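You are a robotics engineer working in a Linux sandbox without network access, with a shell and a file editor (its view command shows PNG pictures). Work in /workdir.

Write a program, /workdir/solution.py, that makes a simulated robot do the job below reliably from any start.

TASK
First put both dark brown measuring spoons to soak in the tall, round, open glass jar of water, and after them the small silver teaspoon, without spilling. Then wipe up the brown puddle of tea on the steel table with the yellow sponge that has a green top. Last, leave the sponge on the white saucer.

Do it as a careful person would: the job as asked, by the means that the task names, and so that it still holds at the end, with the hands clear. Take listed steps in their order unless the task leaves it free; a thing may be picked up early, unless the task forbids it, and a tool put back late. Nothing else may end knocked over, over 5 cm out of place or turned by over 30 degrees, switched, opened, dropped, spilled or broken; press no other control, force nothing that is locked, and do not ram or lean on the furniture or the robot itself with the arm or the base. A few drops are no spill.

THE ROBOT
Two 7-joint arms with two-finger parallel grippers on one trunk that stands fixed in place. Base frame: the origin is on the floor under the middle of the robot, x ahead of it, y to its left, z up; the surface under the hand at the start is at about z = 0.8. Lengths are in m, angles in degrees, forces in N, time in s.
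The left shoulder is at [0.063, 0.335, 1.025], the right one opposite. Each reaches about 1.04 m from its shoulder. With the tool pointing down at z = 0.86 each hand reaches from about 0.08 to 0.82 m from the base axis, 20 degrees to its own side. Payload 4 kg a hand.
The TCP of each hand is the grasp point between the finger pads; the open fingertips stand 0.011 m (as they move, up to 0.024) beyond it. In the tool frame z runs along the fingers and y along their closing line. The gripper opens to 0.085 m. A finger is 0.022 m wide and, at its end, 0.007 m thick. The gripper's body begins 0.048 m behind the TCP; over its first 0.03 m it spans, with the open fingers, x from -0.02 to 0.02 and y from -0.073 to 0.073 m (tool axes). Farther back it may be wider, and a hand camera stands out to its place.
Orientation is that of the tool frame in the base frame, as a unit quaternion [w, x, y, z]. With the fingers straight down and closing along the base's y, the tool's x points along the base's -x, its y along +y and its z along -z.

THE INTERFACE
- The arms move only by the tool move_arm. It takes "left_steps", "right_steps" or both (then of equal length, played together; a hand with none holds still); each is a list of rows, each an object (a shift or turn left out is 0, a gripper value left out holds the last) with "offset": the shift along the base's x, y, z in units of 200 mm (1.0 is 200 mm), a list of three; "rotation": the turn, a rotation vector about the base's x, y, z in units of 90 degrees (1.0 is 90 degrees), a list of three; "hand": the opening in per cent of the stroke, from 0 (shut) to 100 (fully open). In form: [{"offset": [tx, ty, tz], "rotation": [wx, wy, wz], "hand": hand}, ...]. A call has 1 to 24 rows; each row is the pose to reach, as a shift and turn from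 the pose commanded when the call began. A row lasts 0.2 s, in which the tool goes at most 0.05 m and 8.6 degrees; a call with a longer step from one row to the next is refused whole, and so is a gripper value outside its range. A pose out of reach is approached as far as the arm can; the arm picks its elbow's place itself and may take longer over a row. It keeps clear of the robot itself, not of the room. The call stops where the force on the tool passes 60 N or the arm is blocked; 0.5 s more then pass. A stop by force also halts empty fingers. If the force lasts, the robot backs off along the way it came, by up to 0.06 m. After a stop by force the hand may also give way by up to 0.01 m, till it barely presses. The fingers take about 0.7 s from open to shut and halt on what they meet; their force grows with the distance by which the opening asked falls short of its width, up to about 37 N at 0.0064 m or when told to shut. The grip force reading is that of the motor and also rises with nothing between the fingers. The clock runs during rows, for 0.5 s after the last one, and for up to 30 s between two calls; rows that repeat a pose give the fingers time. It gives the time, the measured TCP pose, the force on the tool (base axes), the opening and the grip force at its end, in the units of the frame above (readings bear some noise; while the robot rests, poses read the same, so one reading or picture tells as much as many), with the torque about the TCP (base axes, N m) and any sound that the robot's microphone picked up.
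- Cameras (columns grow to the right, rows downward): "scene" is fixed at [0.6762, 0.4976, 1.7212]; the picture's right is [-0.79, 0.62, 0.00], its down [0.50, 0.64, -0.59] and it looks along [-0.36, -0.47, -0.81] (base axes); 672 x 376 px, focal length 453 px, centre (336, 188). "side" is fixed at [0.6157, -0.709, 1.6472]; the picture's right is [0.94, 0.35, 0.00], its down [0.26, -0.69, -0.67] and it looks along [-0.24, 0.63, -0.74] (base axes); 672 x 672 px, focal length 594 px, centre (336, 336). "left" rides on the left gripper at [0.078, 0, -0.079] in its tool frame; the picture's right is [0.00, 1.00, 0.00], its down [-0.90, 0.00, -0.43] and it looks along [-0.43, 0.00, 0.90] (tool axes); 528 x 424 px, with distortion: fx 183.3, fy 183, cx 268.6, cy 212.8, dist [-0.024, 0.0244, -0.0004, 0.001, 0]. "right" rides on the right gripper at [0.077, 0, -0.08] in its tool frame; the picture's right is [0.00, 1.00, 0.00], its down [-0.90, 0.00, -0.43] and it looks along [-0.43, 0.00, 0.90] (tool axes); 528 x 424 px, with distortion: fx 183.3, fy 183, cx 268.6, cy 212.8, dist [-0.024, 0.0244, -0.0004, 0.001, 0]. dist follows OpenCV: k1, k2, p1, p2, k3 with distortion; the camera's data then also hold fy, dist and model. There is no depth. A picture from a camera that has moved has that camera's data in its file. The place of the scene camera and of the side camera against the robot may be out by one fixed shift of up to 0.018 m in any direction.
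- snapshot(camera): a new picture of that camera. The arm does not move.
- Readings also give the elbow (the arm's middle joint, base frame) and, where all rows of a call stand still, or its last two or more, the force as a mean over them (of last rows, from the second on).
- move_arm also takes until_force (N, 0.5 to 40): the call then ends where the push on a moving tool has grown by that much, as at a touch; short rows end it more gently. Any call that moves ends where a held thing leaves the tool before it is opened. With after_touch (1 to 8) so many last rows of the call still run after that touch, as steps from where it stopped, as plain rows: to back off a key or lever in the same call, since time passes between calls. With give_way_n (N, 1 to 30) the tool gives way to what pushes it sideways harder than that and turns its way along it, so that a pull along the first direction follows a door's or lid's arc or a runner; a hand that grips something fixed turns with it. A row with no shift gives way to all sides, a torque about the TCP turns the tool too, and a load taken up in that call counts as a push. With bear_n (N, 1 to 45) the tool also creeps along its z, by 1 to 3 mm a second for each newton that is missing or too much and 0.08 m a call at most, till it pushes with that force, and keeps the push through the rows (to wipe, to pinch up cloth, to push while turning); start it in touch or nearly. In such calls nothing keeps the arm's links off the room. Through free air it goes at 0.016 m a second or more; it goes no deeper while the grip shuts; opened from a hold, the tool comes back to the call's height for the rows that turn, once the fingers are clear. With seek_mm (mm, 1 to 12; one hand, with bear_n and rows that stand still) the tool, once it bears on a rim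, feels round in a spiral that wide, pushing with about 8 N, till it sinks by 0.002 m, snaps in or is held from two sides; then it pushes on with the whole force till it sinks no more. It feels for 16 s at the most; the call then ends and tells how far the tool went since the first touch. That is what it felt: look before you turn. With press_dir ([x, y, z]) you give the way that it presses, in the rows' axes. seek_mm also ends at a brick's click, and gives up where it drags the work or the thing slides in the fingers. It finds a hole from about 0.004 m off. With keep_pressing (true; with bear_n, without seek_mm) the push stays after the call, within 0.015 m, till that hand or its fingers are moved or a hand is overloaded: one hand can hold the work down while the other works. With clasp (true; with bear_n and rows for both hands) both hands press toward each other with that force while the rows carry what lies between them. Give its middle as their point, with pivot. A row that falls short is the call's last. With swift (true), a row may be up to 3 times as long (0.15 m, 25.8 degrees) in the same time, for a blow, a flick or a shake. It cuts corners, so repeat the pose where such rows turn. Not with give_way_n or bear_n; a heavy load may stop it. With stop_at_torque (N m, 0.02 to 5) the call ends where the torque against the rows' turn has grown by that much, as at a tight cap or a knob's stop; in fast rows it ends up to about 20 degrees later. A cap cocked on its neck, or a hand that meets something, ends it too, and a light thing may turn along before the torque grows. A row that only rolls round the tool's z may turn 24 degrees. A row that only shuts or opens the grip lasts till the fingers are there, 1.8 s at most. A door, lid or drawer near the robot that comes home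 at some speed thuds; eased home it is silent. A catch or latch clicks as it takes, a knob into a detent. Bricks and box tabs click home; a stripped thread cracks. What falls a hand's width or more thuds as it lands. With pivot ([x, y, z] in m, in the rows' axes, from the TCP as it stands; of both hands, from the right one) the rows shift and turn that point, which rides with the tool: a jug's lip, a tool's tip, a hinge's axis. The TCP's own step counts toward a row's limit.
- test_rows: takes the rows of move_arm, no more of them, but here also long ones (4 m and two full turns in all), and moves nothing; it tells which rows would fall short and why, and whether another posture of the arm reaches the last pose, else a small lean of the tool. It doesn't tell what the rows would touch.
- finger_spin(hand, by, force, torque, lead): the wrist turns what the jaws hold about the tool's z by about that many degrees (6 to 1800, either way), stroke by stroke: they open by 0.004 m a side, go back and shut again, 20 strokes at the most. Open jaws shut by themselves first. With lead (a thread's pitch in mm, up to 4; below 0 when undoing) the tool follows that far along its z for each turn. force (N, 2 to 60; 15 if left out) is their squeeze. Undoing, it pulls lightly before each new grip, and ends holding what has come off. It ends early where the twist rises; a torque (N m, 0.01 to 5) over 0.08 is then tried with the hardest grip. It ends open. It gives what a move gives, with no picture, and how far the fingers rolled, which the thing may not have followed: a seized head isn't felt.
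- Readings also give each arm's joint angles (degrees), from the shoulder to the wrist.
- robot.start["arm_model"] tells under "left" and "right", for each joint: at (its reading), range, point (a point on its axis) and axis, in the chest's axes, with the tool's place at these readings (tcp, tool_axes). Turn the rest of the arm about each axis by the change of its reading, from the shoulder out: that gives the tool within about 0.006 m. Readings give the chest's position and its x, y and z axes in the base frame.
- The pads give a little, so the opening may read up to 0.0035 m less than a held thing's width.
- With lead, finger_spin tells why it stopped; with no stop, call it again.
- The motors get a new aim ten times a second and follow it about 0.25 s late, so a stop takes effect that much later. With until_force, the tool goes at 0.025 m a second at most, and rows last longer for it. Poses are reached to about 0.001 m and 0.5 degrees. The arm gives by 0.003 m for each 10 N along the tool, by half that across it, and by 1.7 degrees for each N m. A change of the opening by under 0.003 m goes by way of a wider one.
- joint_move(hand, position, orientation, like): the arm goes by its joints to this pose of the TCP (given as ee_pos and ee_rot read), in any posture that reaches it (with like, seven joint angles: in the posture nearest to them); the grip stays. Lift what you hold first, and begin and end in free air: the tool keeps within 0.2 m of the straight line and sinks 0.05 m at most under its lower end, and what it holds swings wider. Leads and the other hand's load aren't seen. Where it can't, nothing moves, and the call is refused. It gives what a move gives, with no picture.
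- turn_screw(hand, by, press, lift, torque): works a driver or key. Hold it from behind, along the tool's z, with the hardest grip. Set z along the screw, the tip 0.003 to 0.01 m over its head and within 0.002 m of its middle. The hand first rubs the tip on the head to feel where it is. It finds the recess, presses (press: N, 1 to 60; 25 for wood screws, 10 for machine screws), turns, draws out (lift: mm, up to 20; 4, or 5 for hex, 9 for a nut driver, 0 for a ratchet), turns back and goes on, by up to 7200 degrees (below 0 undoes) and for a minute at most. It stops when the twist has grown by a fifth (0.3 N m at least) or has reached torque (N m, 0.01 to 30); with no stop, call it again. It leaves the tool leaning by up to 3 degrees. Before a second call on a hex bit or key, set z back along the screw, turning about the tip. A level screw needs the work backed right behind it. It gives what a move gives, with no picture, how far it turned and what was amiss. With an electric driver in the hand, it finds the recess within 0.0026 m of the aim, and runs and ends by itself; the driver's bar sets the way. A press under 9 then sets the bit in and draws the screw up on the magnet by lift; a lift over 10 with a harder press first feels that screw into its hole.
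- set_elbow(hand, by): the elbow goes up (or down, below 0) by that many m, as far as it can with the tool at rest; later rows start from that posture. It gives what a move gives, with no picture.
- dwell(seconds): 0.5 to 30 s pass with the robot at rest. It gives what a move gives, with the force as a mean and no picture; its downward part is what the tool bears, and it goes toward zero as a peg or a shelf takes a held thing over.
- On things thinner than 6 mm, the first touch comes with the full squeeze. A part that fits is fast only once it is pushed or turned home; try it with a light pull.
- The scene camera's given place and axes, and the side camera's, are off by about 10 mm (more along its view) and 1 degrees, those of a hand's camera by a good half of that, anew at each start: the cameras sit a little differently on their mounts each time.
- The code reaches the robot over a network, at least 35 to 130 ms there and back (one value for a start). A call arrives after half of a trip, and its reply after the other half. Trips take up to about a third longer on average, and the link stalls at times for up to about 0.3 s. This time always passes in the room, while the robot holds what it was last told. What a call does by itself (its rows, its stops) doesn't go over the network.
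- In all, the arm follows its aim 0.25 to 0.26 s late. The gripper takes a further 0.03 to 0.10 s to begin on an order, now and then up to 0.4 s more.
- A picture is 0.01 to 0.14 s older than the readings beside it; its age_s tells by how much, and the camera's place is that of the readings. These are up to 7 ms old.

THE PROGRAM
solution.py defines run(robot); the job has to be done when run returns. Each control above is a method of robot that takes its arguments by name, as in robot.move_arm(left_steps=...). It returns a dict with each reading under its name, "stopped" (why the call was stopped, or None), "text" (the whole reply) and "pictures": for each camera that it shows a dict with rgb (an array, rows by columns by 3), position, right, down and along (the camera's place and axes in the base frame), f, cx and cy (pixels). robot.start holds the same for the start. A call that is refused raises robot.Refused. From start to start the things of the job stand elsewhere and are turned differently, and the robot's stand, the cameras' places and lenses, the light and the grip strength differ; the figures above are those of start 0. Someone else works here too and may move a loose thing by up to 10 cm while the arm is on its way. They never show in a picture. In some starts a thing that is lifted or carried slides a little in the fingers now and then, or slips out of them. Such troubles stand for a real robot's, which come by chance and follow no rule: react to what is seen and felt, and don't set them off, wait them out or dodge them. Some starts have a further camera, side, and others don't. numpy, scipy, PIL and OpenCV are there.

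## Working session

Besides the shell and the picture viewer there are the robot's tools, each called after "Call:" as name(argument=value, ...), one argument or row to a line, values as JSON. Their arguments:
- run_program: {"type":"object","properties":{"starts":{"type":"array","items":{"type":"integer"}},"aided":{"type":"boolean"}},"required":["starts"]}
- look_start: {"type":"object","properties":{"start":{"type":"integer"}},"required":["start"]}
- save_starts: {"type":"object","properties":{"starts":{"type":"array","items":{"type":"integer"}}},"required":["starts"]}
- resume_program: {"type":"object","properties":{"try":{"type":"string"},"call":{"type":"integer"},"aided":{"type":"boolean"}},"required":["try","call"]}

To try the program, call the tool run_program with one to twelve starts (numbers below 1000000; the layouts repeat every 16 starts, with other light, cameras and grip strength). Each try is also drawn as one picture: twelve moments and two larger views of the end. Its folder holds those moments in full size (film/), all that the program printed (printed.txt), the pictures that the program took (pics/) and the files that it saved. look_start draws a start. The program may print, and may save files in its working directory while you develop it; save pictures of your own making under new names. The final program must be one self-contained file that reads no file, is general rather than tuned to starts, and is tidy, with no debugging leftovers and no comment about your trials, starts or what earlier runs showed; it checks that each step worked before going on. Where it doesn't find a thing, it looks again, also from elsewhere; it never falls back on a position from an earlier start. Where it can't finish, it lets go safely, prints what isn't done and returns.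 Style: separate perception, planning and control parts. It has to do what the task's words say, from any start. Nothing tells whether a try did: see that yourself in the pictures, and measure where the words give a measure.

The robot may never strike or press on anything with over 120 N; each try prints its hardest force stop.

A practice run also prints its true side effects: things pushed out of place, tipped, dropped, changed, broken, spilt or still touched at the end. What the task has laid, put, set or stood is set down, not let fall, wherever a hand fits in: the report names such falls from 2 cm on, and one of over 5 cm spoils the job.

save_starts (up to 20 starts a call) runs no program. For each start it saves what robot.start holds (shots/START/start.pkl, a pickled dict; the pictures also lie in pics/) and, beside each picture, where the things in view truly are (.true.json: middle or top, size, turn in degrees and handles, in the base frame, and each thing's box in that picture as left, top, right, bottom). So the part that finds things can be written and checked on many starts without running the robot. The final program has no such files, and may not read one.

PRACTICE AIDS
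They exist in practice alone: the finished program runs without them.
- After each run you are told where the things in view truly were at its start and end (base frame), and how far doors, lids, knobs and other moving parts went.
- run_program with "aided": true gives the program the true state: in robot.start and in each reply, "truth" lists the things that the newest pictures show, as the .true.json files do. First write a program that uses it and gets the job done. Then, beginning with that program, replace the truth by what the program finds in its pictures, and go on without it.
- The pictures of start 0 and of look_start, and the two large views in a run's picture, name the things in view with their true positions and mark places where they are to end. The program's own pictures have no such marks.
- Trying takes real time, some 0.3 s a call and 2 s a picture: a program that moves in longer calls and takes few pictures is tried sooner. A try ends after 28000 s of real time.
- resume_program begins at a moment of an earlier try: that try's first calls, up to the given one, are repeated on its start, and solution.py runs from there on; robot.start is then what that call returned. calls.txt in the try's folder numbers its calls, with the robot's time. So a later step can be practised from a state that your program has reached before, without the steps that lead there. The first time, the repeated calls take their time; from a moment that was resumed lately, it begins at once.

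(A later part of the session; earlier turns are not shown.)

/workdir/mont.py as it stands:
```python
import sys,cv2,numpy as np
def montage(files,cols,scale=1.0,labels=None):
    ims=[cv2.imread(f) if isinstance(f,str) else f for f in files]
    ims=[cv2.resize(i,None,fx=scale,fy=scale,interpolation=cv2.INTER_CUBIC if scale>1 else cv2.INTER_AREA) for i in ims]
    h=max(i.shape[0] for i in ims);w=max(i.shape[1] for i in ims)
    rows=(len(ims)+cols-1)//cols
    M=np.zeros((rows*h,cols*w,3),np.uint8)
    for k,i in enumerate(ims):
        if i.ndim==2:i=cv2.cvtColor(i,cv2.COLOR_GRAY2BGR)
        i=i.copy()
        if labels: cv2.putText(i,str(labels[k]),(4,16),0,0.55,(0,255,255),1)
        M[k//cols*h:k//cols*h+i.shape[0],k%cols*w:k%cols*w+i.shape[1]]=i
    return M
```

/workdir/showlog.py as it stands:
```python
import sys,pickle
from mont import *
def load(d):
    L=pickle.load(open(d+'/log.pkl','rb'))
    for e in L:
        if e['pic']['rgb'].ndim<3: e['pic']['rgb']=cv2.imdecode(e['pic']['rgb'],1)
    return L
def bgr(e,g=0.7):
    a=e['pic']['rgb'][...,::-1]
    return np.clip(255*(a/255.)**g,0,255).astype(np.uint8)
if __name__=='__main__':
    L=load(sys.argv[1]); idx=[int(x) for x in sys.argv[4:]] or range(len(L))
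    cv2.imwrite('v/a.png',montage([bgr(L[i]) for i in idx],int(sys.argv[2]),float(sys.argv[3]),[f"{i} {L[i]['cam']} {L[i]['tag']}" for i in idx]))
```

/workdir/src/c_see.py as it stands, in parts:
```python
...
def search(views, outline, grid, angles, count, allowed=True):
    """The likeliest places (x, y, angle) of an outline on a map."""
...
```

View /workdir/v/a.png

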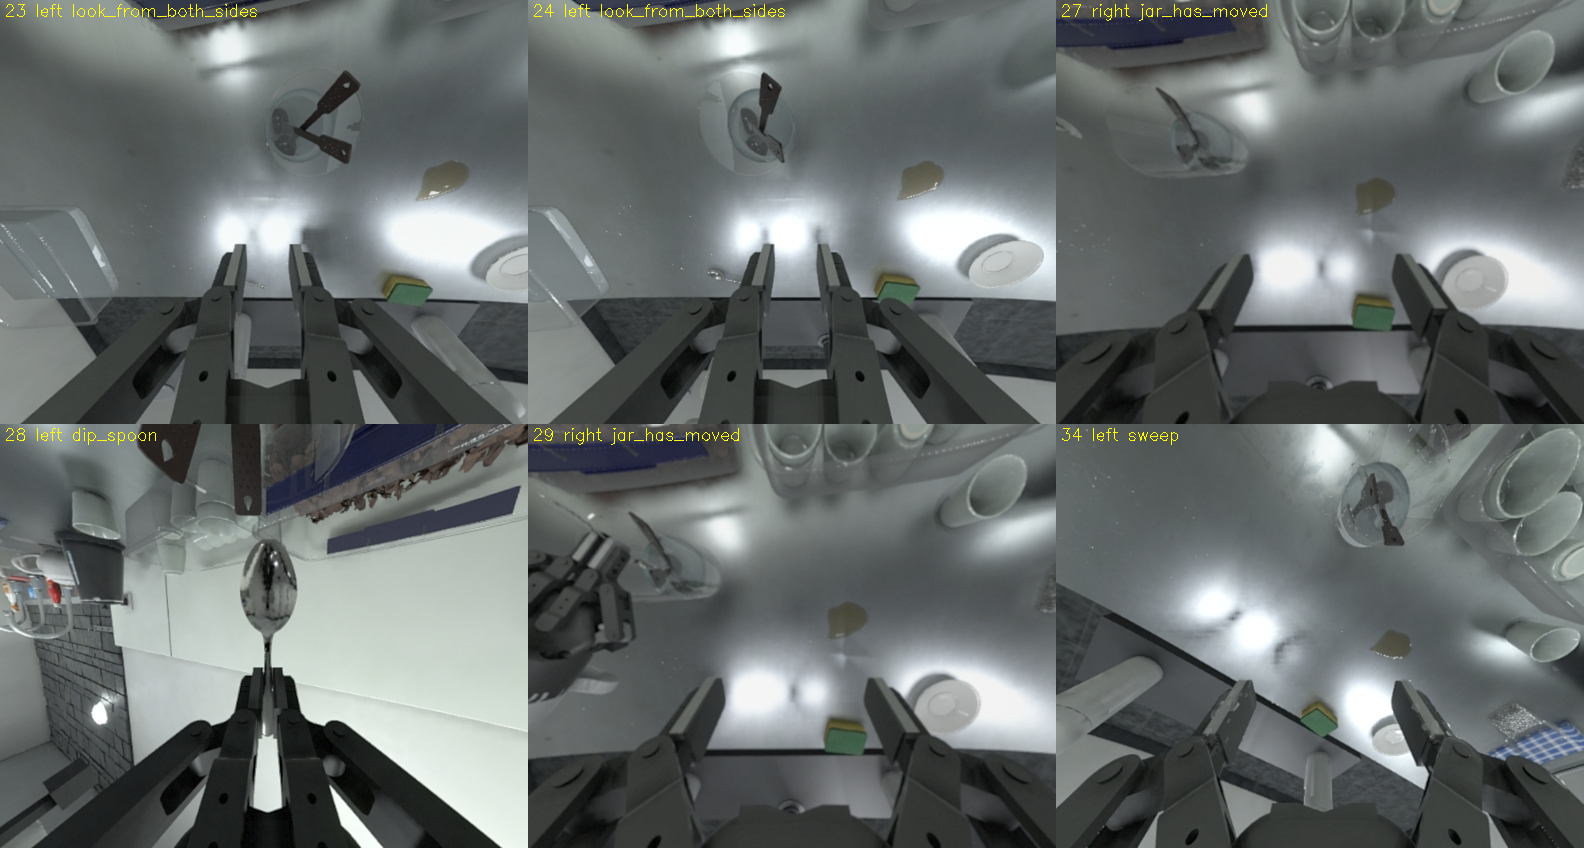

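```bash
cd /workdir; cat > t16.py <<'EOF'
import sys,glob,re,ast,numpy as np
np.set_printoptions(precision=3,suppress=True,linewidth=200)
for d in sorted(sum((glob.glob(a) for a in sys.argv[1:]),[])):
    L=open(d+'/dbg.txt').read().split('\n'); T=None; dip=None; out=[]
    for i,l in enumerate(L):
        if l.startswith('    truth'): T=ast.literal_eval(l[10:])
        if 'plan_dip Dip' in l: dip=l
        if re.search(r'dip_spoon +l  1 ',l):
            T2=next((ast.literal_eval(m[10:]) for m in L[i:] if m.startswith('    truth') and 'glass' in m),None)
            j=[t for t in T if t[0]=='glass']; j2=[t for t in T2 if t[0]=='glass']
            if not j: continue
            j=j[0];j2=j2[0]; c=np.array([*j[1][:2],0]); c2=np.array([*j2[1][:2],0])
            F=re.search(r'F(\[.*?\])',l).group(1)
            mv=np.linalg.norm(c2-c)*1000; dy=(j2[2]-j[2]+180)%360-180
            sp=lambda T,c:[(t[0][0],*np.round((np.array(t[1])-c)*1000).astype(int).tolist(),int(t[2]),t[3]) for t in T if t[0] in('measu','teasp') and np.hypot(*(np.array(t[1])-c)[:2])<0.08]
            a=sp(T,c); b=sp(T2,c2)
            if mv>1.2 or abs(dy)>1 or any(x[0]=='t' for x in a): print(d[5:],f'moved {mv:.0f} {dy:.0f}',F,'\n     ',a,'\n     ',b)
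EOF
python t16.py 'runs/01[345]*'
```

```text
013_start0 moved 0 0 [-1.0, 0.0, -0.2] 
      [('m', 7, -7, 886, 144, 61), ('m', -7, -5, 888, 61, 66), ('t', 35, 3, 972, 140, 73)] 
      [('m', 8, -3, 890, 142, 76), ('m', -10, -2, 888, 56, 66), ('t', -4, -10, 866, 23, 109)]
013_start1 moved 0 0 [-0.4, -0.2, 0.4] 
      [('m', 1, -9, 886, 101, 61), ('m', -32, -30, 918, 72, 80), ('t', 27, -6, 967, 99, 73)] 
      [('m', 1, -9, 886, 101, 61), ('m', -32, -29, 918, 72, 80), ('t', -4, -15, 868, 18, 97)]
013_start2 moved 0 0 [0.9, 0.8, -0.8] 
      [('m', 3, -24, 893, 170, 86), ('m', 19, -5, 895, 140, 76), ('t', -17, 10, 962, 150, 78)] 
      [('m', -3, -26, 894, 159, 89), ('m', 19, -9, 896, 127, 78), ('t', 11, 8, 868, 177, 70)]
013_start3 moved 3 1 [0.2, -0.2, 0.3] 
      [('m', 9, -9, 886, 111, 61), ('m', -3, -22, 891, 139, 69), ('t', -24, 2, 964, 132, 85)] 
      [('m', 16, 6, 895, 170, 83), ('m', 20, -7, 933, -146, 117), ('t', -21, -9, 871, -10, 107)]
013_start5 moved 0 0 [0.5, 0.6, 0.7] 
      [('m', 12, -7, 887, 117, 62), ('m', -3, -31, 893, 122, 73), ('t', 29, 5, 968, 128, 79)] 
      [('m', 12, -7, 887, 117, 62), ('m', -5, -28, 892, 123, 71), ('t', 5, -16, 868, 41, 99)]
013_start6 moved 0 0 [0.1, 0.1, -0.4] 
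      [('m', 11, -2, 886, 150, 61), ('m', -5, -4, 895, -55, 115), ('t', 15, 9, 962, 90, 72)] 
      [('m', 10, -4, 886, 150, 61), ('m', -6, -5, 895, -55, 115), ('t', 1, 9, 872, 31, 83)]
013_start8 moved 0 0 [0.4, 0.4, 0.8] 
      [('m', 8, -7, 886, 162, 61), ('m', -4, -7, 887, 83, 63), ('t', 26, 27, 968, -155, 79)] 
      [('m', -4, -12, 893, 138, 83), ('m', -13, -5, 887, 68, 63), ('t', 13, -9, 867, 74, 86)]
013_start9 moved 0 0 [0.1, 0.2, -0.2] 
      [('m', 12, 0, 886, 157, 61), ('m', 17, -32, 895, 164, 79), ('t', 18, 20, 970, 160, 73)] 
      [('m', 12, 0, 886, 157, 61), ('m', 16, -32, 895, 165, 79), ('t', 28, 7, 872, 130, 81)]
014_start10 moved 0 0 [-1.3, 0.1, -0.4] 
      [('m', -4, -11, 886, 99, 61), ('m', 27, -14, 894, 108, 77), ('t', -24, -15, 967, 97, 71)] 
      [('m', -2, 2, 894, 59, 117), ('m', 7, 1, 895, -77, 115), ('t', 5, -11, 866, -176, 88)]
014_start12 moved 0 0 [0.6, -0.3, -0.4] 
      [('m', -1, -11, 886, 104, 61), ('m', 24, -3, 895, 94, 93), ('t', -18, -11, 959, 101, 70)] 
      [('m', 6, -16, 892, 141, 79), ('m', -2, 4, 895, 34, 116), ('t', -3, -19, 869, 149, 90)]
014_start13 moved 0 0 [0.6, 0.1, 0.3] 
      [('m', 8, -6, 886, 135, 61), ('m', 0, -33, 895, 136, 80), ('t', 25, 8, 967, 131, 73)] 
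      [('m', 8, -6, 886, 135, 61), ('m', -1, -33, 895, 137, 80), ('t', 22, -13, 871, 84, 83)]
014_start14 moved 0 0 [-0.1, 0.5, 0.3] 
      [('m', 2, -10, 886, 110, 61), ('m', 43, -8, 918, 136, 79), ('t', -21, -25, 969, 100, 73)] 
      [('m', 1, -10, 886, 108, 61), ('m', 23, -9, 896, 66, 91), ('t', 11, -13, 867, -161, 108)]
014_start15 moved 0 0 [0.2, 0.1, 0.0] 
      [('m', 3, -9, 886, 120, 61), ('m', -8, -2, 888, 39, 65), ('t', 27, -8, 970, 124, 85)] 
      [('m', 3, -9, 886, 120, 61), ('m', -8, -2, 887, 40, 65), ('t', -10, -2, 865, -9, 120)]
014_start16 moved 0 0 [0.0, -0.4, -0.2] 
      [('m', 7, -7, 885, 146, 61), ('m', -7, -5, 888, 63, 65), ('t', 12, 10, 962, 152, 74)] 
      [('m', 4, -12, 886, 141, 62), ('m', -10, -9, 890, 47, 71), ('t', 12, 3, 861, 101, 56)]
014_start17 moved 0 0 [-0.6, -0.2, 0.0] 
      [('m', 6, -10, 886, 99, 61), ('m', -11, -3, 895, -74, 113), ('t', 22, 2, 958, 79, 73)] 
      [('m', 0, -9, 886, 92, 61), ('m', -8, -2, 895, -75, 114), ('t', -4, -12, 867, 30, 69)]
014_start18 moved 0 0 [0.4, -0.1, -0.5] 
      [('m', 26, 1, 891, 125, 73), ('m', 4, -12, 888, 154, 64), ('t', -6, -40, 971, 107, 71)] 
      [('m', 26, 2, 892, 122, 79), ('m', 4, -6, 891, 148, 78), ('t', -23, -3, 864, -73, 125)]
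014_start19 moved 0 0 [0.9, 0.3, 0.2] 
      [('m', 9, -9, 886, 111, 61), ('m', 0, -22, 893, 150, 71), ('t', -13, 8, 957, 149, 73)] 
      [('m', 10, -8, 886, 113, 62), ('m', 5, -15, 893, 162, 71), ('t', -4, 13, 862, -164, 59)]
014_start20 moved 0 0 [0.1, -1.2, 0.3] 
      [('m', 5, -10, 886, 99, 61), ('m', -1, -13, 890, 147, 67), ('t', 30, 5, 968, 131, 79)] 
      [('m', 4, -9, 886, 99, 61), ('m', -2, -7, 890, 146, 68), ('t', 1, -13, 867, 32, 101)]
014_start21 moved 0 0 [0.4, 0.2, -0.6] 
      [('m', 10, -9, 886, 107, 62), ('m', 9, 3, 886, -179, 61), ('t', -16, -38, 971, 89, 73)] 
      [('m', 5, -9, 886, 100, 61), ('m', 9, 12, 888, -173, 63), ('t', -15, -2, 862, -84, 122)]
014_start23 moved 0 0 [0.2, 0.4, 0.3] 
      [('m', 10, -4, 886, 135, 61), ('m', 5, -25, 892, 158, 70), ('t', 34, 10, 970, 149, 73)] 
      [('m', 9, -5, 886, 135, 61), ('m', 0, -16, 892, 159, 81), ('t', 12, -15, 868, 54, 104)]
015_start32 moved 77 27 [-4.7, 0.0, 13.6] 
      [('m', 7, -8, 886, 147, 61), ('m', -3, -7, 888, 64, 69), ('t', 9, 5, 961, 149, 73)] 
      [('m', -34, 21, 909, 5, 90), ('m', 5, -9, 895, 28, 115), ('t', 7, 0, 861, -85, 62)]
015_start33 moved 7 32 [0.4, 0.6, 0.7] 
      [('m', 9, -10, 886, 103, 62), ('m', -16, -11, 893, 106, 88), ('t', -33, -26, 970, 60, 72)] 
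      [('m', 24, -3, 897, -97, 105), ('m', 21, 32, 900, 76, 90), ('t', -7, -7, 870, 81, 51)]
015_start35 moved 0 0 [0.1, 0.1, 0.1] 
      [('m', 0, -10, 886, 109, 61), ('m', 28, -13, 893, 109, 76), ('t', -19, -13, 963, 149, 76)] 
      [('m', 4, -9, 886, 114, 61), ('m', 26, 2, 894, 107, 90), ('t', -11, -20, 874, 131, 83)]
015_start36 moved 0 0 [0.9, 0.1, 0.1] 
      [('m', -1, -11, 886, 106, 61), ('m', 27, -19, 894, 106, 76), ('t', -21, -23, 971, 97, 71)] 
      [('m', 0, -11, 886, 107, 61), ('m', 28, -18, 894, 107, 76), ('t', 0, -26, 871, 158, 84)]
015_start37 moved 1 0 [-0.3, 0.2, -0.7] 
      [('m', 8, -9, 886, 111, 61), ('m', 9, 1, 888, -170, 68), ('t', -17, -39, 972, 82, 69)] 
      [('m', 5, 4, 895, 126, 115), ('m', 5, 6, 889, -150, 70), ('t', -20, -10, 866, -60, 71)]
015_start38 moved 0 0 [-0.1, 0.2, -0.1] 
      [('m', 11, -2, 886, 152, 61), ('m', 18, -36, 896, 161, 80), ('t', 27, 14, 969, 150, 74)] 
      [('m', 9, -3, 886, 152, 61), ('m', 15, -35, 896, 171, 81), ('t', 17, -9, 868, 85, 102)]
015_start39 moved 0 0 [-0.4, -0.3, -0.6] 
      [('m', 11, -3, 886, 137, 61), ('m', 8, -16, 894, -172, 76), ('t', 24, 24, 970, -177, 73)] 
      [('m', 6, -7, 886, 132, 61), ('m', 2, -24, 896, 179, 82), ('t', 16, 5, 873, 81, 88)]
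015_start41 moved 0 0 [-0.2, 1.2, 1.1] 
      [('m', 12, 0, 886, 156, 61), ('m', 17, -28, 894, 156, 75), ('t', -14, -16, 960, 152, 73)] 
      [('m', 13, 4, 887, 161, 62), ('m', 17, -27, 895, 167, 81), ('t', -2, -20, 868, 148, 69)]
015_start42 moved 0 0 [-0.2, 0.4, 0.4] 
      [('m', 8, -10, 886, 100, 61), ('m', -1, -15, 893, 151, 73), ('t', -24, -37, 972, 79, 73)] 
      [('m', 5, -7, 887, 98, 65), ('m', 4, 11, 891, -165, 78), ('t', -17, 1, 864, -93, 94)]
015_start43 moved 0 0 [-0.3, -0.3, -0.2] 
      [('m', 0, -13, 886, 120, 61), ('m', 27, -14, 893, 122, 72), ('t', 14, 15, 958, 113, 72)] 
      [('m', 0, -8, 890, 111, 74), ('m', 22, -15, 892, 110, 71), ('t', 7, 0, 863, 95, 82)]
```

```bash
cd /workdir; awk '/teaspoon\[/{n++} n>=2' runs/015_start40/dbg.txt | grep -v -E "sweep|park|locate|find_sponge|find_saucer|find_jar|find_standing" | sed -E "s/truth.*(\('teasp'[^)]*\)).*/T \1/" | grep -v "truth \[" | cut -c1-200 | sed -n 1,135p
```

```text
    find_spoons [teaspoon[ 0.3615  0.3246 35.8251]] (8.3s)
   212.2 look_from_both l  8   p[0.6677, 0.4104, 1.0756] q[1, 34, 19, 56, -14, 80, 15] F[-0.8, 0.2, 0.4] w0.0854 g0.0  
  pic 29 left look_from_both_sides
    T ('teasp', [0.361, 0.323, 0.807], 35.0, 0)
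   214.1 look_from_both l  5   p[0.6957, 0.3154, 1.0754] q[9, 38, 19, 49, -12, 82, 5] F[-0.2, -0.1, -0.3] w0.0854 g0.0  
  pic 30 left look_from_both_sides
    T ('teasp', [0.361, 0.323, 0.807], 35.0, 0)
   223.8 look_at_spoon  l 20   p[0.683, 0.1312, 0.9593] q[27, 55, 32, 39, -26, 91, -112] F[0.2, 0.1, 0.3] w0.0854 g0.0  
  pic 31 left look_at_spoon
    T ('teasp', [0.361, 0.323, 0.807], 35.0, 0)
    find_spoons [measuring spoon[  0.6643   0.194  108.9794]] (0.9s)
    spoon_grasp Grasp(pose=array([ 0.6873, 0.1268, 0.8226, 288.9794, 0. , 0. ]), opening=np.float64(0.035695652173913045)) (0.1s)
   226.4 straddle       l  5   p[0.6859, 0.1271, 0.8618] q[29, 59, 32, 48, -27, 78, -114] F[-0.7, 0.2, -0.1] w0.0357 g0.0  
   227.6 straddle       l  3   p[0.6884, 0.1265, 0.863] q[29, 59, 32, 48, -27, 79, -114] F[0.6, 0.6, -0.2] w0.0357 g0.0  
   230.1 straddle       l 10 U p[0.6869, 0.1267, 0.8275] q[29, 61, 31, 51, -28, 74, -114] F[0.5, 1.6, -0.8] w0.0357 g0.1  
   232.6 straddle       l 12 U p[0.6877, 0.1269, 0.823] q[29, 61, 31, 51, -28, 74, -114] F[0.2, 0.1, -0.2] w0.0362 g0.2 stopped in row 9 (left hand): the force on the tool changed by as much as was as
  pic 32 left straddle
    T ('teasp', [0.361, 0.323, 0.807], 35.0, 0)
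    still_there True (0.1s)
   233.9 pinch          l  3   p[0.6876, 0.1267, 0.823] q[29, 61, 31, 51, -28, 74, -114] F[0.3, 0.4, 0.4] w0.0356 g0.1  
   234.9 pinch          l  1   p[0.6881, 0.1267, 0.8241] q[29, 61, 31, 50, -28, 74, -113] F[-1.5, -1.8, 1.4] w0.0204 g33.4  
   236.7 pinch          l  6   p[0.6874, 0.1265, 0.8724] q[28, 59, 31, 47, -27, 80, -114] F[0.5, 0.1, 0.2] w0.0204 g33.8  
    plan_dip Dip(release=array([ 0.7424, 0.3415, 0.9878, 320. , 87.8774, 0. ]), spot=array([-0.0014, -0.025 ]), bowl_z=np.float64(0.8417604897994309)) (0.9s)
   240.7 dip_spoon      l 12   p[0.7126, 0.2211, 1.0609] q[-1, 38, 16, 66, -55, 73, -89] F[0.6, 0.0, -0.2] w0.0204 g33.5  
   243.8 dip_spoon      l 12   p[0.7405, 0.3424, 1.1802] q[-23, 34, 4, 91, -104, 71, -53] F[0.3, 0.1, 0.2] w0.0204 g34.1  
   244.9 dip_spoon      l  3   p[0.7431, 0.3405, 1.1817] q[-23, 34, 4, 91, -104, 70, -53] F[-0.4, -0.5, -0.6] w0.0204 g34.1  
   249.4 dip_spoon      r 19   p[0.7188, 0.1601, 1.0875] q[33, 50, -5, 33, -3, 60, 11] F[0.7, -0.6, -0.2] w0.0853 g0.1  
  pic 33 right jar_has_moved
    T ('teasp', [0.361, 0.323, 0.807], 35.0, 0)
    still_there True (0.1s)
  pic 34 left dip_spoon
    T ('teasp', [0.361, 0.323, 0.807], 35.0, 0)
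    find_hold hold bowl[ 0.1472 -0.0024  0.0075] end[-0.0232  0.0002  0.0195] ang 94.0 (1.6s)
    plan_dip Dip(release=array([ 0.7355, 0.3514, 0.9866, 330. , 86.032 , 0. ]), spot=array([-0.01 , -0.0173]), bowl_z=np.float64(0.8392393836310147)) (0.8s)
   253.5 dip_spoon      l  4   p[0.7357, 0.3519, 1.1818] q[-20, 28, 4, 100, -112, 61, -49] F[-0.5, 0.3, -0.7] w0.0204 g33.5  
  pic 35 right jar_has_moved
    T ('teasp', [0.361, 0.323, 0.807], 35.0, 0)
    still_there True (0.0s)
  pic 36 left dip_spoon
    T ('teasp', [0.361, 0.323, 0.807], 35.0, 0)
    find_hold hold bowl[ 0.1475 -0.0024  0.0072] end[-0.023   0.0002  0.0194] ang 94.1 (1.4s)
   258.9 dip_spoon      l 16 U p[0.7357, 0.3515, 1.1176] q[-21, 34, 4, 104, -117, 65, -38] F[-0.3, 0.8, -0.4] w0.0204 g33.6  
   262.7 dip_spoon      l 16 U p[0.7355, 0.3515, 1.0517] q[-20, 41, 5, 107, -121, 70, -29] F[-0.7, 0.2, 0.1] w0.0204 g33.9  
   266.4 dip_spoon      l 16 U p[0.7356, 0.352, 0.9871] q[-21, 50, 4, 107, -124, 75, -21] F[-0.5, -0.1, -0.8] w0.0204 g33.8  
  pic 37 right jar_has_moved
    T ('teasp', [0.361, 0.323, 0.807], 35.0, 0)
    still_there False (0.1s)
   267.9 dip_spoon      l  1   p[0.7356, 0.3519, 0.987] q[-21, 50, 4, 107, -124, 75, -21] F[-0.5, -0.2, 0.9] w0.0282 g0.1  
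   270.1 dip_spoon      l  8   p[0.7352, 0.352, 1.0669] q[-21, 40, 4, 106, -120, 69, -31] F[0.8, 0.0, -0.1] w0.0282 g0.0  
   278.8 look_from_both l 16   p[0.6459, 0.4744, 1.0743] q[-15, 46, 22, 34, -32, 105, -77] F[0.1, -0.1, -0.1] w0.0282 g0.1  
   282.5 look_from_both l 16   p[0.6728, 0.4034, 1.0759] q[-1, 34, 14, 55, -11, 80, 13] F[0.5, -0.5, 0.1] w0.0282 g0.0  
  pic 38 left look_from_both_sides
    T ('teasp', [0.361, 0.323, 0.807], 35.0, 0)
   284.3 look_from_both l  4   p[0.6976, 0.328, 1.075] q[6, 38, 14, 49, -10, 82, 5] F[0.5, -0.8, 0.6] w0.0282 g0.0  
  pic 39 left look_from_both_sides
    T ('teasp', [0.361, 0.323, 0.807], 35.0, 0)
   294.2 look_at_spoon  l 15   p[0.3112, 0.263, 0.9605] q[27, 0, 13, 124, 0, 56, -75] F[0.1, -0.2, -0.2] w0.0282 g0.2  
  pic 40 left look_at_spoon
    T ('teasp', [0.361, 0.323, 0.807], 35.0, 0)
    find_spoons [teaspoon[ 0.3625  0.3239 34.7671]] (1.4s)
    spoon_grasp Grasp(pose=array([ 0.351 , 0.316 , 0.8235, 214.7671, 0. , 0. ]), opening=np.float64(0.023933333333333334)) (0.0s)
   297.5 straddle       l  6   p[0.3513, 0.3162, 0.8633] q[14, 16, 14, 130, -7, 36, -30] F[0.3, -0.6, 0.9] w0.0244 g0.1  
   299.9 straddle       l  9 U p[0.3521, 0.3157, 0.8289] q[12, 21, 12, 133, -10, 27, -27] F[0.0, 0.2, -0.3] w0.0244 g0.0  
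   302.0 straddle       l 13 U p[0.3513, 0.3162, 0.8239] q[12, 21, 12, 133, -10, 26, -26] F[-0.1, 0.5, 0.2] w0.0244 g0.0 stopped in row 8 (left hand): the force on the tool changed by as much as was a
  pic 41 left straddle
    T ('teasp', [0.361, 0.323, 0.807], 35.0, 0)
    still_there True (0.2s)
   303.4 pinch          l  3   p[0.3515, 0.3163, 0.8251] q[12, 21, 12, 133, -10, 26, -26] F[0.5, -0.7, -0.1] w0.0244 g0.0  
   304.6 pinch          l  1   p[0.3514, 0.3163, 0.825] q[12, 21, 12, 133, -10, 26, -26] F[0.4, 0.7, -0.1] w0.0072 g33.1  
   306.3 pinch          l  6   p[0.3511, 0.3163, 0.8758] q[14, 13, 14, 129, -6, 38, -30] F[0.2, 0.3, 0.1] w0.0072 g33.7  
    plan_dip Dip(release=array([ 0.7184, 0.3553, 0.9782, 340. , 72.9357, 0. ]), spot=array([-0.0256, -0.012 ]), bowl_z=np.float64(0.9150251665106687)) (1.2s)
   309.8 dip_spoon      l 16   p[0.4454, 0.3276, 1.0086] q[13, 12, 16, 100, -4, 68, -30] F[-0.2, -0.7, -0.4] w0.0002 g27.6 stopped in row 8 (left hand): the held thing left the tool; the commanded pos
SETBACK the left arm did not arrive: what it held slipped out
   311.4 clear_hands    l  5   p[0.4456, 0.3277, 1.0489] q[13, 11, 16, 94, -3, 75, -31] F[-0.2, 0.2, 0.0] w0.0002 g27.1  
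    find_spoons [] (8.4s)
   368.7 look_from_both l  9   p[0.6846, 0.402, 1.0742] q[-7, 37, 1, 50, -2, 81, 8] F[-0.1, -0.5, 0.3] w0.0854 g0.0  
  pic 49 left look_from_both_sides
    T ('teasp', [0.336, 0.286, 0.807], 35.0, 13)
   370.2 look_from_both l  4   p[0.6912, 0.3373, 1.0778] q[0, 37, 1, 50, -1, 81, 1] F[-0.1, 0.3, -0.6] w0.0854 g0.1  
  pic 50 left look_from_both_sides
    T ('teasp', [0.336, 0.286, 0.807], 35.0, 13)
SETBACK no teaspoon is found
   378.0 clear_hands    l  5   p[0.6925, 0.336, 1.1181] q[0, 38, 1, 40, -1, 89, 1] F[0.0, 0.0, 0.2] w0.0854 g0.1  
    find_spoons [teaspoon[ 0.3351  0.2865 36.571 ]] (9.3s)
   428.3 look_from_both l  8   p[0.6696, 0.4055, 1.0763] q[7, 36, 33, 56, -22, 82, 20] F[0.9, 0.0, -0.1] w0.0854 g0.0  
   430.6 look_from_both l  0 HPOL p[0.6695, 0.4061, 1.077] q[-8, 34, 0, 54, -1, 80, 8] F[0.9, -0.1, -1.0] w0.0854 g0.0  
  pic 58 left look_from_both_sides
    T ('teasp', [0.336, 0.286, 0.807], 35.0, 13)
   432.2 look_from_both l  5   p[0.6991, 0.3188, 1.0745] q[1, 38, 0, 48, 0, 82, -1] F[0.3, 0.5, -0.5] w0.0854 g0.0  
  pic 59 left look_from_both_sides
    T ('teasp', [0.336, 0.286, 0.807], 35.0, 13)
   442.5 look_at_spoon  l 16   p[0.2898, 0.2311, 0.9602] q[19, -1, -4, 125, 0, 56, -83] F[0.6, -0.2, -1.3] w0.0854 g0.1  
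  pic 60 left look_at_spoon
    T ('teasp', [0.336, 0.286, 0.807], 35.0, 13)
    find_spoons [teaspoon[ 0.337   0.2864 36.5493]] (1.5s)
    spoon_grasp Grasp(pose=array([ 0.3258, 0.2781, 0.8235, 216.5493, 0. , 0. ]), opening=np.float64(0.023933333333333334)) (0.1s)
   445.9 straddle       l  6   p[0.3264, 0.2773, 0.8625] q[10, 14, -1, 133, 0, 34, -48] F[0.4, -0.3, -1.6] w0.0237 g0.0  
   448.2 straddle       l  9 U p[0.3251, 0.278, 0.8306] q[10, 19, -1, 136, 0, 26, -48] F[-0.2, -0.7, -0.5] w0.0237 g0.0  
   450.7 straddle       l 15 U p[0.3249, 0.2782, 0.8239] q[10, 20, -1, 136, 0, 24, -47] F[-1.0, 0.1, -0.1] w0.0237 g0.1 stopped in row 10 (left hand): the force on the tool changed by as much as was a
  pic 61 left straddle
    T ('teasp', [0.336, 0.286, 0.807], 35.0, 13)
    still_there True (0.1s)
   452.1 pinch          l  3   p[0.3248, 0.2781, 0.8251] q[10, 20, -1, 136, 0, 24, -47] F[0.7, 0.1, 0.5] w0.0237 g0.0  
   453.3 pinch          l  1   p[0.3248, 0.2781, 0.825] q[10, 20, -1, 136, 0, 24, -47] F[-0.9, -0.9, 0.0] w0.007 g33.5  
   455.1 pinch          l  6   p[0.3256, 0.2773, 0.8748] q[10, 11, -1, 132, 0, 36, -47] F[-0.3, 0.7, -0.1] w0.007 g33.5  
    plan_dip Dip(release=array([ 0.7478, 0.3926, 0.9868, 340. , 72.9357, 0. ]), spot=array([0.0039, 0.0252]), bowl_z=np.float64(0.9236334727609598)) (1.2s)
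   460.1 dip_spoon      l 16   p[0.5175, 0.3307, 1.0673] q[-17, 36, 6, 65, -34, 106, -49] F[0.0, -0.3, -0.1] w0.0028 g28.9  
   463.9 dip_spoon      l 16   p[0.7488, 0.3934, 1.0983] q[-18, 29, 5, 102, -111, 46, -49] F[-0.4, 0.2, -0.7] w0.0028 g28.7  
   468.2 dip_spoon      r 18   p[0.7169, 0.1625, 1.0913] q[38, 50, 13, 34, -19, 60, 16] F[0.6, -0.3, 0.7] w0.0853 g0.2  
  pic 62 right jar_has_moved
    T ('teasp', [0.761, 0.392, 1.081], 131.0, 99)
    still_there True (0.1s)
  pic 63 left dip_spoon
    T ('teasp', [0.761, 0.392, 1.081], 131.0, 99)
    find_hold None (1.6s)
SETBACK the spoon is not seen in the fingers
   471.6 clear_hands    r  5   p[0.7179, 0.1606, 1.1305] q[37, 52, 13, 22, -19, 70, 13] F[0.9, 0.2, -0.9] w0.0853 g0.0  
   477.4 clear_hands    l  5   p[0.7476, 0.3921, 1.1395] q[-18, 25, 5, 99, -104, 43, -58] F[-0.6, -0.1, -0.7] w0.0028 g27.7  
   481.5 clear_hands    l 17   p[0.4675, 0.3162, 1.0816] q[-16, 17, 9, 90, -35, 87, -64] F[-0.3, -0.6, -0.4] w0.0028 g28.6  
   485.4 clear_hands    l 17   p[0.3256, 0.2779, 0.8729] q[5, 12, -7, 132, 2, 36, -50] F[-0.2, -0.8, -0.8] w0.0028 g28.5  
   488.6 set_down       l 13 U p[0.3257, 0.2777, 0.8411] q[6, 17, -6, 134, 3, 29, -51] F[0.0, -0.4, 0.0] w0.0028 g28.6  
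   490.6 set_down       l 13 U p[0.3264, 0.279, 0.8285] q[7, 19, -5, 136, 4, 25, -52] F[-0.1, 0.0, -0.2] w0.0028 g27.9 stopped in row 7 (left hand): the force on the tool changed by as much as was as 
   491.7 set_down       l  3   p[0.3259, 0.279, 0.8305] q[7, 19, -5, 136, 4, 26, -52] F[0.7, -0.4, -0.1] w0.0028 g29.0  
   492.7 set_down       l  1   p[0.3259, 0.279, 0.8305] q[7, 19, -5, 136, 4, 26, -52] F[-0.2, 0.1, -0.1] w0.0242 g0.0  
   494.7 set_down       l  7   p[0.3253, 0.2795, 0.8907] q[6, 9, -6, 130, 2, 40, -50] F[-0.1, 0.9, 0.2] w0.0242 g0.1  
    find_spoons [teaspoon[ 0.3389  0.2804 11.2239]] (8.5s)
   550.1 look_from_both l  8   p[0.6793, 0.4037, 1.0744] q[-1, 36, 15, 52, -12, 81, 13] F[-0.9, 0.1, 0.5] w0.0855 g0.1  
  pic 71 left look_from_both_sides
    T ('teasp', [0.339, 0.28, 0.806], 12.0, 18)
   551.5 look_from_both l  4   p[0.6958, 0.3304, 1.0772] q[6, 38, 15, 49, -10, 82, 5] F[-0.2, 0.5, -0.8] w0.0855 g0.1  
  pic 72 left look_from_both_sides
    T ('teasp', [0.339, 0.28, 0.806], 12.0, 18)
   561.5 look_at_spoon  l 16   p[0.288, 0.2161, 0.959] q[37, -1, 10, 125, 1, 56, -88] F[0.1, -0.6, 0.4] w0.0855 g0.1  
  pic 73 left look_at_spoon
    T ('teasp', [0.339, 0.28, 0.806], 12.0, 18)
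```

```bash
cd /workdir; for s in 33 43; do grep -E "find_puddle|wiping_strokes|sponge_grasp|SETBACK" runs/015_start$s/dbg.txt | cut -c1-200 | head -8; done; python showlog.py runs/015_start33 3 0.8 $(python - <<'EOF'
from showlog import load
L=load('runs/015_start33'); print(*[i for i,e in enumerate(L) if e['tag']=='sweep'][:3], *[i for i,e in enumerate(L) if e['tag']=='sweep'][7:10])
EOF
)
```

```text
    find_puddle (723, 2) mean [ 0.5887 -0.125 ] (1.1s)
    wiping_strokes (7, 6) mean [   0.5872   -0.1231    0.8283 -240.        0.        0.    ] (1.1s)
    sponge_grasp Grasp(pose=array([ 0.5131, 0.1517, 0.8283, -92.4629, 0. , 0. ]), opening=0.085) (1.2s)
    wiping_strokes (7, 6) mean [   0.5872   -0.1231    0.8283 -240.        0.        0.    ] (1.1s)
    wiping_strokes None (1.4s)
SETBACK there is no room to wipe
    wiping_strokes (7, 6) mean [   0.5872   -0.1231    0.8283 -240.        0.        0.    ] (1.2s)
    sponge_grasp Grasp(pose=array([ 0.5132, 0.153 , 0.8283, -92.4009, 0. , 0. ]), opening=0.085) (1.3s)
    find_puddle (718, 2) mean [ 0.6384 -0.1745] (0.8s)
SETBACK the teaspoon is not where it was
    wiping_strokes [[ 0.663 -0.1775 0.8283 -270. 0. 0. ] [ 0.612 -0.1775 0.8283 -270. 0. 0. ] [ 0.663 -0.1775 0.8283 -270. 0. 0. ]] (1.1s)
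    sponge_grasp Grasp(pose=array([ 0.4856, -0.1714, 0.8283, -179.1472, 0. , 0. ]), opening=0.085) (1.2s)
    wiping_strokes [[ 0.663 -0.1775 0.8283 -270. 0. 0. ] [ 0.612 -0.1775 0.8283 -270. 0. 0. ] [ 0.663 -0.1775 0.8283 -270. 0. 0. ]] (1.4s)
    wiping_strokes None (0.8s)
SETBACK there is no room to wipe
    wiping_strokes [[ 0.663 -0.1775 0.8283 -270. 0. 0. ] [ 0.612 -0.1775 0.8283 -270. 0. 0. ] [ 0.663 -0.1775 0.8283 -270. 0. 0. ]] (0.8s)
```

View /workdir/v/a.png

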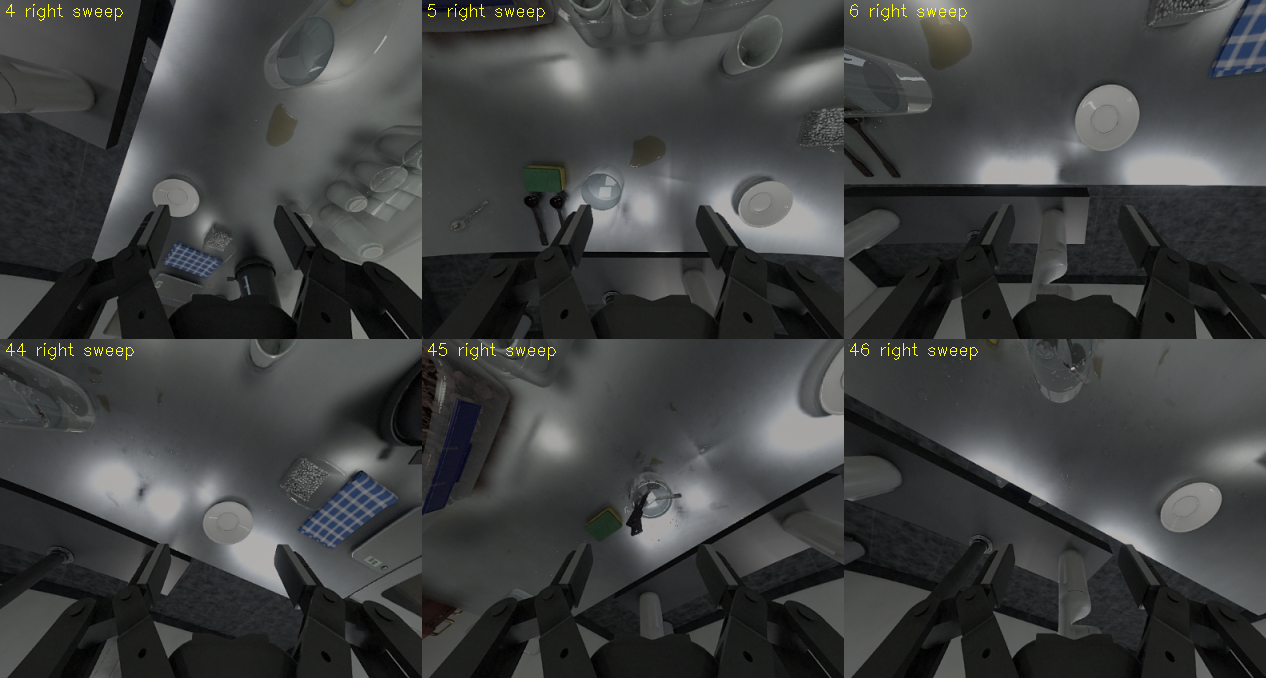

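```bash
cd /workdir; for s in 33 43; do echo == $s; awk '/sponge_grasp/{n++} n==1' runs/015_start$s/dbg.txt | grep -v -E "sweep|park|locate|truth" | cut -c1-200 | head -34; done
```

```text
== 33
    sponge_grasp Grasp(pose=array([ 0.5131, 0.1517, 0.8283, -92.4629, 0. , 0. ]), opening=0.085) (1.2s)
   264.1 pick_sponge    r 16   p[0.5134, 0.1515, 0.8738] q[39, 59, -23, 44, 20, 79, 32] F[-0.5, 0.6, 0.4] w0.0854 g0.1  
  pic 39 right pick_sponge
    still_there True (0.1s)
   267.3 pick_sponge    r 12 U p[0.5128, 0.1516, 0.8285] q[39, 62, -22, 48, 20, 73, 31] F[-0.5, 0.0, -0.4] w0.0854 g0.1  
   268.6 pick_sponge    r  1   p[0.5134, 0.1518, 0.8309] q[39, 61, -22, 48, 20, 73, 31] F[0.3, -0.3, 2.6] w0.0495 g6.5  
   271.0 pick_sponge    r  5   p[0.5133, 0.1518, 0.8678] q[39, 60, -22, 45, 20, 78, 32] F[-0.4, -0.3, 0.4] w0.0486 g5.3  
  pic 40 right check_sponge_held
    sponge_in_fingers True (0.0s)
    wiping_strokes (7, 6) mean [   0.5872   -0.1231    0.8283 -240.        0.        0.    ] (1.1s)
   278.8 wipe_up        r 17   p[0.5751, 0.1129, 1.0349] q[44, 45, -4, 42, 13, 80, -40] F[0.2, 0.5, -0.1] w0.0486 g5.0  
   282.8 wipe_up        r 17   p[0.5927, -0.1998, 0.9749] q[-2, 32, -21, 80, 6, 62, 30] F[0.1, 0.0, -0.8] w0.0486 g5.5  
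   287.0 wipe_up        r 17   p[0.6072, -0.1133, 0.8627] q[26, 47, 10, 70, -8, 64, -76] F[-0.9, -0.1, 0.3] w0.0486 g4.9  
   290.5 wipe_up        r 16 U p[0.6084, -0.1134, 0.8323] q[26, 49, 10, 71, -8, 60, -76] F[0.2, -0.1, 1.2] w0.0493 g5.6 stopped in row 14 (right hand): the force on the tool changed by as much as was 
   294.9 wipe_up        r 19 B p[0.6073, -0.1145, 0.8272] q[26, 50, 10, 72, -8, 60, -75] F[-2.8, -1.0, 5.5] w0.0487 g7.1  
   296.7 wipe_up        r  6   p[0.6088, -0.1139, 0.8749] q[26, 46, 10, 69, -8, 66, -76] F[-0.2, 0.2, 0.5] w0.0484 g5.7  
  pic 41 right check_sponge_held
    sponge_in_fingers True (0.0s)
   301.6 look_from_both r 20   p[0.5303, -0.174, 0.9872] q[14, 36, -16, 69, 16, 87, 30] F[0.8, -0.7, 0.0] w0.0484 g5.6  
  pic 42 right look_from_both_sides
   303.4 look_from_both r  5   p[0.5709, -0.2228, 0.9708] q[1, 33, -19, 76, 11, 71, 40] F[-0.3, 1.1, -0.2] w0.0484 g5.1  
  pic 43 right look_from_both_sides
    find_tea_left (60, 2) mean [ 0.5667 -0.0861] (0.0s)
    wiping_strokes None (1.4s)
SETBACK there is no room to wipe
   306.6 clear_hands    r  5   p[0.5706, -0.2225, 1.0103] q[1, 32, -19, 71, 10, 79, 40] F[-0.5, -0.3, 0.4] w0.0484 g5.6  
   312.9 clear_hands    r 13   p[0.6238, 0.0481, 1.0197] q[31, 53, -12, 28, 10, 93, 4] F[-0.6, -1.0, -0.9] w0.0484 g5.1  
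   316.1 clear_hands    r 13   p[0.513, 0.1521, 0.8777] q[40, 59, -19, 44, 16, 79, 34] F[-0.2, -0.6, -0.5] w0.0484 g5.2  
   319.3 set_down       r 13 U p[0.5128, 0.1515, 0.846] q[40, 60, -20, 48, 18, 74, 32] F[1.2, -0.1, 0.4] w0.0484 g5.2  
   321.5 set_down       r 13 U p[0.5139, 0.1529, 0.8332] q[40, 62, -20, 47, 18, 74, 33] F[-1.1, -0.2, 1.3] w0.0484 g5.9 stopped in row 8 (right hand): the force on the tool changed by as much as was a
   322.8 set_down       r  3   p[0.5131, 0.1521, 0.8334] q[40, 61, -20, 47, 18, 74, 33] F[-0.3, 0.3, 1.7] w0.0484 g5.8  
   324.0 set_down       r  1   p[0.5135, 0.1518, 0.8334] q[40, 61, -20, 47, 18, 74, 32] F[-0.2, 0.2, 0.2] w0.0852 g0.1  
   326.1 set_down       r  7   p[0.5129, 0.1519, 0.8943] q[40, 58, -20, 42, 17, 82, 34] F[0.8, 0.4, -0.1] w0.0852 g0.1  
    find_jar [ 0.5083 -0.0135] (1.5s)
== 43
    sponge_grasp Grasp(pose=array([ 0.4856, -0.1714, 0.8283, -179.1472, 0. , 0. ]), opening=0.085) (1.2s)
   358.9 pick_sponge    r  5   p[0.4865, -0.1708, 0.8733] q[28, 31, 11, 99, -8, 51, -12] F[-0.7, 0.3, 0.8] w0.0852 g0.0  
  pic 51 right pick_sponge
    still_there True (0.1s)
   361.9 pick_sponge    r 11 U p[0.4837, -0.1718, 0.8283] q[27, 35, 10, 103, -9, 42, -11] F[0.7, 0.1, -0.2] w0.0852 g0.1  
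   363.1 pick_sponge    r  1   p[0.4842, -0.1715, 0.8301] q[27, 35, 10, 103, -9, 43, -12] F[-0.6, 0.9, 3.7] w0.0485 g6.4  
   364.7 pick_sponge    r  5   p[0.4832, -0.1703, 0.8682] q[28, 31, 11, 101, -8, 48, -13] F[-0.2, 0.5, 0.5] w0.0485 g5.3  
  pic 52 right check_sponge_held
    sponge_in_fingers True (0.0s)
    wiping_strokes [[ 0.663 -0.1775 0.8283 -270. 0. 0. ] [ 0.612 -0.1775 0.8283 -270. 0. 0. ] [ 0.663 -0.1775 0.8283 -270. 0. 0. ]] (1.4s)
   370.2 wipe_up        r 17   p[0.6647, -0.1792, 0.8632] q[28, 54, 33, 60, -27, 73, -88] F[1.3, -1.0, 0.0] w0.0485 g5.5  
   373.6 wipe_up        r 16 U p[0.6628, -0.177, 0.8326] q[28, 56, 32, 63, -28, 68, -88] F[0.5, -0.8, 1.8] w0.0489 g5.7 stopped in row 14 (right hand): the force on the tool changed by as much as was 
   376.7 wipe_up        r 13 B p[0.6616, -0.1763, 0.8276] q[28, 56, 32, 63, -28, 68, -88] F[-2.0, 0.8, 5.9] w0.0489 g6.9  
   378.5 wipe_up        r  6   p[0.6627, -0.176, 0.8744] q[28, 53, 32, 60, -26, 73, -89] F[0.4, 0.6, -0.2] w0.0488 g5.0  
  pic 53 right check_sponge_held
    sponge_in_fingers True (0.0s)
   382.1 look_from_both r 13   p[0.623, -0.1518, 1.0794] q[27, 42, 29, 40, -19, 100, -73] F[-1.6, -1.1, -0.5] w0.0488 g5.8  
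   385.3 look_from_both r 13   p[0.5454, -0.1006, 0.9712] q[36, 35, 20, 73, -11, 74, -32] F[-0.2, 0.0, -0.7] w0.0488 g5.6  
  pic 54 right look_from_both_sides
   387.3 look_from_both r  6   p[0.5586, -0.2059, 0.9883] q[20, 39, 19, 64, -16, 91, -17] F[0.3, -0.5, -0.1] w0.0488 g4.8  
  pic 55 right look_from_both_sides
    find_tea_left (30, 2) mean [ 0.6078 -0.1205] (0.0s)
    wiping_strokes None (0.8s)
SETBACK there is no room to wipe
   389.8 clear_hands    r  5   p[0.5592, -0.205, 1.0282] q[20, 38, 19, 58, -16, 97, -18] F[0.7, -0.4, -1.0] w0.0488 g5.6  
   392.0 clear_hands    r  8   p[0.4855, -0.1714, 0.8775] q[30, 31, 15, 100, -10, 51, -10] F[1.1, 0.0, -0.9] w0.0488 g4.8  
   395.2 set_down       r 13 U p[0.4854, -0.1716, 0.8443] q[30, 34, 14, 102, -11, 46, -10] F[-0.7, -0.4, -1.1] w0.0488 g5.1  
   397.4 set_down       r 13 U p[0.486, -0.1712, 0.8331] q[30, 35, 14, 102, -11, 44, -10] F[-0.7, 0.0, 1.0] w0.0489 g6.2 stopped in row 8 (right hand): the force on the tool changed by as much as was 
   398.6 set_down       r  3   p[0.486, -0.1712, 0.8334] q[30, 35, 14, 102, -11, 44, -10] F[-1.0, 0.1, 1.5] w0.0481 g5.4  
   399.8 set_down       r  1   p[0.486, -0.1712, 0.8334] q[30, 35, 14, 102, -11, 44, -9] F[-0.6, 0.5, -0.2] w0.085 g0.2  
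   401.8 set_down       r  7   p[0.4874, -0.172, 0.8941] q[30, 29, 15, 98, -9, 54, -11] F[0.4, -0.4, 0.1] w0.085 g0.0  
    find_jar [ 0.6771 -0.0374] (2.8s)
    find_saucer [ 0.6497 -0.3353] (3.6s)
    find_sponge Sponge(middle=array([ 0.4873, -0.1705]), angle=np.float64(0.919633542506519), bottom_z=0.8) (4.4s)
```

```bash
cd /workdir; cat pv.py; cat mont.py; python - <<'EOF'
from showlog import *
ims=[];lab=[]
for s in (33,43):
    L=load(f'runs/015_start{s}'); idx=[i for i,e in enumerate(L) if e['cam']=='right' and e['tag']=='look_from_both_sides'][:2]
    b=[i for i,e in enumerate(L) if e['cam']=='right' and e['tag']=='sweep'][1]
    for i in [b]+idx: ims.append(bgr(L[i])[:300]); lab.append(f'{s} {i}')
cv2.imwrite('v/a.png',montage(ims,3,1.1,lab))
EOF
```

```text
import pickle,sys,time,glob
exec(''.join(open('src/'+f).read() for f in('a_head.py','b_kin.py','c_see.py')))
from showlog import load,bgr,montage
np.set_printoptions(precision=3,suppress=True,linewidth=200)
def truths(L,idx):
    d={}
    for i in idx:
        for t in L[i].get('truth') or []:
            d[(t['name'],round(t['centre'][1],2) if 'meas' in t['name'] else 0)]=t
    return list(d.values())
def get(T,n): return [t for t in T if t['name']==n or n=='jar' and 'jar' in t['name']]
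def splace(t):
    k=TEASPOON if 'tea' in t['name'] else MEASURING_SPOON
    return np.array([*(np.array(t['centre'][:2])-(0 if k is TEASPOON else 0.001)*heading(t['yaw'])),t['yaw']])
def draw(im,view,o,col=(0,0,255),k=1):
    for p in view.project(o.points if hasattr(o,'points') else o): cv2.circle(im,tuple(np.round((p*k+(k-1)/2)*16).astype(int)),8,col,-1,cv2.LINE_AA,4)
def big(e,k=2,g=0.7): return cv2.resize(bgr(e,g),None,fx=k,fy=k,interpolation=cv2.INTER_CUBIC)
def tpose(e):
    r=e['read']; c=e['cam']; w,x,y,z=r[c+'_ee_rot']
    yaw,roll,pitch=(Rotation.from_quat([x,y,z,w])*Rotation.from_euler('y',180,degrees=True)).as_euler('ZXY',degrees=True)
    return np.array([*r[c+'_ee_pos'],yaw,-pitch,roll])


def calib(L,side,tags=('start','s'),n=5):
    E=[e for e in L if e['cam']==side and e['tag'] in tags and e['read'][side+'_opening']>0.083][:n]
    m0=stated_mount(E[0]['pic'],tpose(E[0]))
    V=[View(e['pic'],tpose(e),m0) for e in E]; m=Calibration(V); W=[v.with_mount(m.mount) for v in V]
    o=SPOON_OUTLINES[MEASURING_SPOON]; th=[]
    if side=='left': th+=[(o,p) for p in search(W,o,ground_grid((0.15,-0.2),(0.65,0.65)),np.arange(-20,21,4),2)]
    else: th+=[(SAUCER_OUTLINE,p) for p in search(W,SAUCER_OUTLINE,ground_grid((0.15,-0.65),(0.9,0.2)),count=1)]
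    m.refine(th); return m.mount
import os
MOUNTS=pickle.load(open('mounts5.pkl','rb')) if os.path.exists('mounts5.pkl') else {}
def view(L,i,n):
    e=L[i]; return View(e['pic'],tpose(e),MOUNTS[n,e['cam']])
def pmap(f,x):
    from multiprocessing import Pool
    cv2.setNumThreads(1)
    with Pool(2) as P: return P.map(f,x)
def lview(L,i):
    e=L[i]; return View(e['pic'],tpose(e),e['mount'][e['cam']])
import sys,cv2,numpy as np
def montage(files,cols,scale=1.0,labels=None):
    ims=[cv2.imread(f) if isinstance(f,str) else f for f in files]
    ims=[cv2.resize(i,None,fx=scale,fy=scale,interpolation=cv2.INTER_CUBIC if scale>1 else cv2.INTER_AREA) for i in ims]
    h=max(i.shape[0] for i in ims);w=max(i.shape[1] for i in ims)
    rows=(len(ims)+cols-1)//cols
    M=np.zeros((rows*h,cols*w,3),np.uint8)
    for k,i in enumerate(ims):
        if i.ndim==2:i=cv2.cvtColor(i,cv2.COLOR_GRAY2BGR)
        i=i.copy()
        if labels: cv2.putText(i,str(labels[k]),(4,16),0,0.55,(0,255,255),1)
        M[k//cols*h:k//cols*h+i.shape[0],k%cols*w:k%cols*w+i.shape[1]]=i
    return M
```

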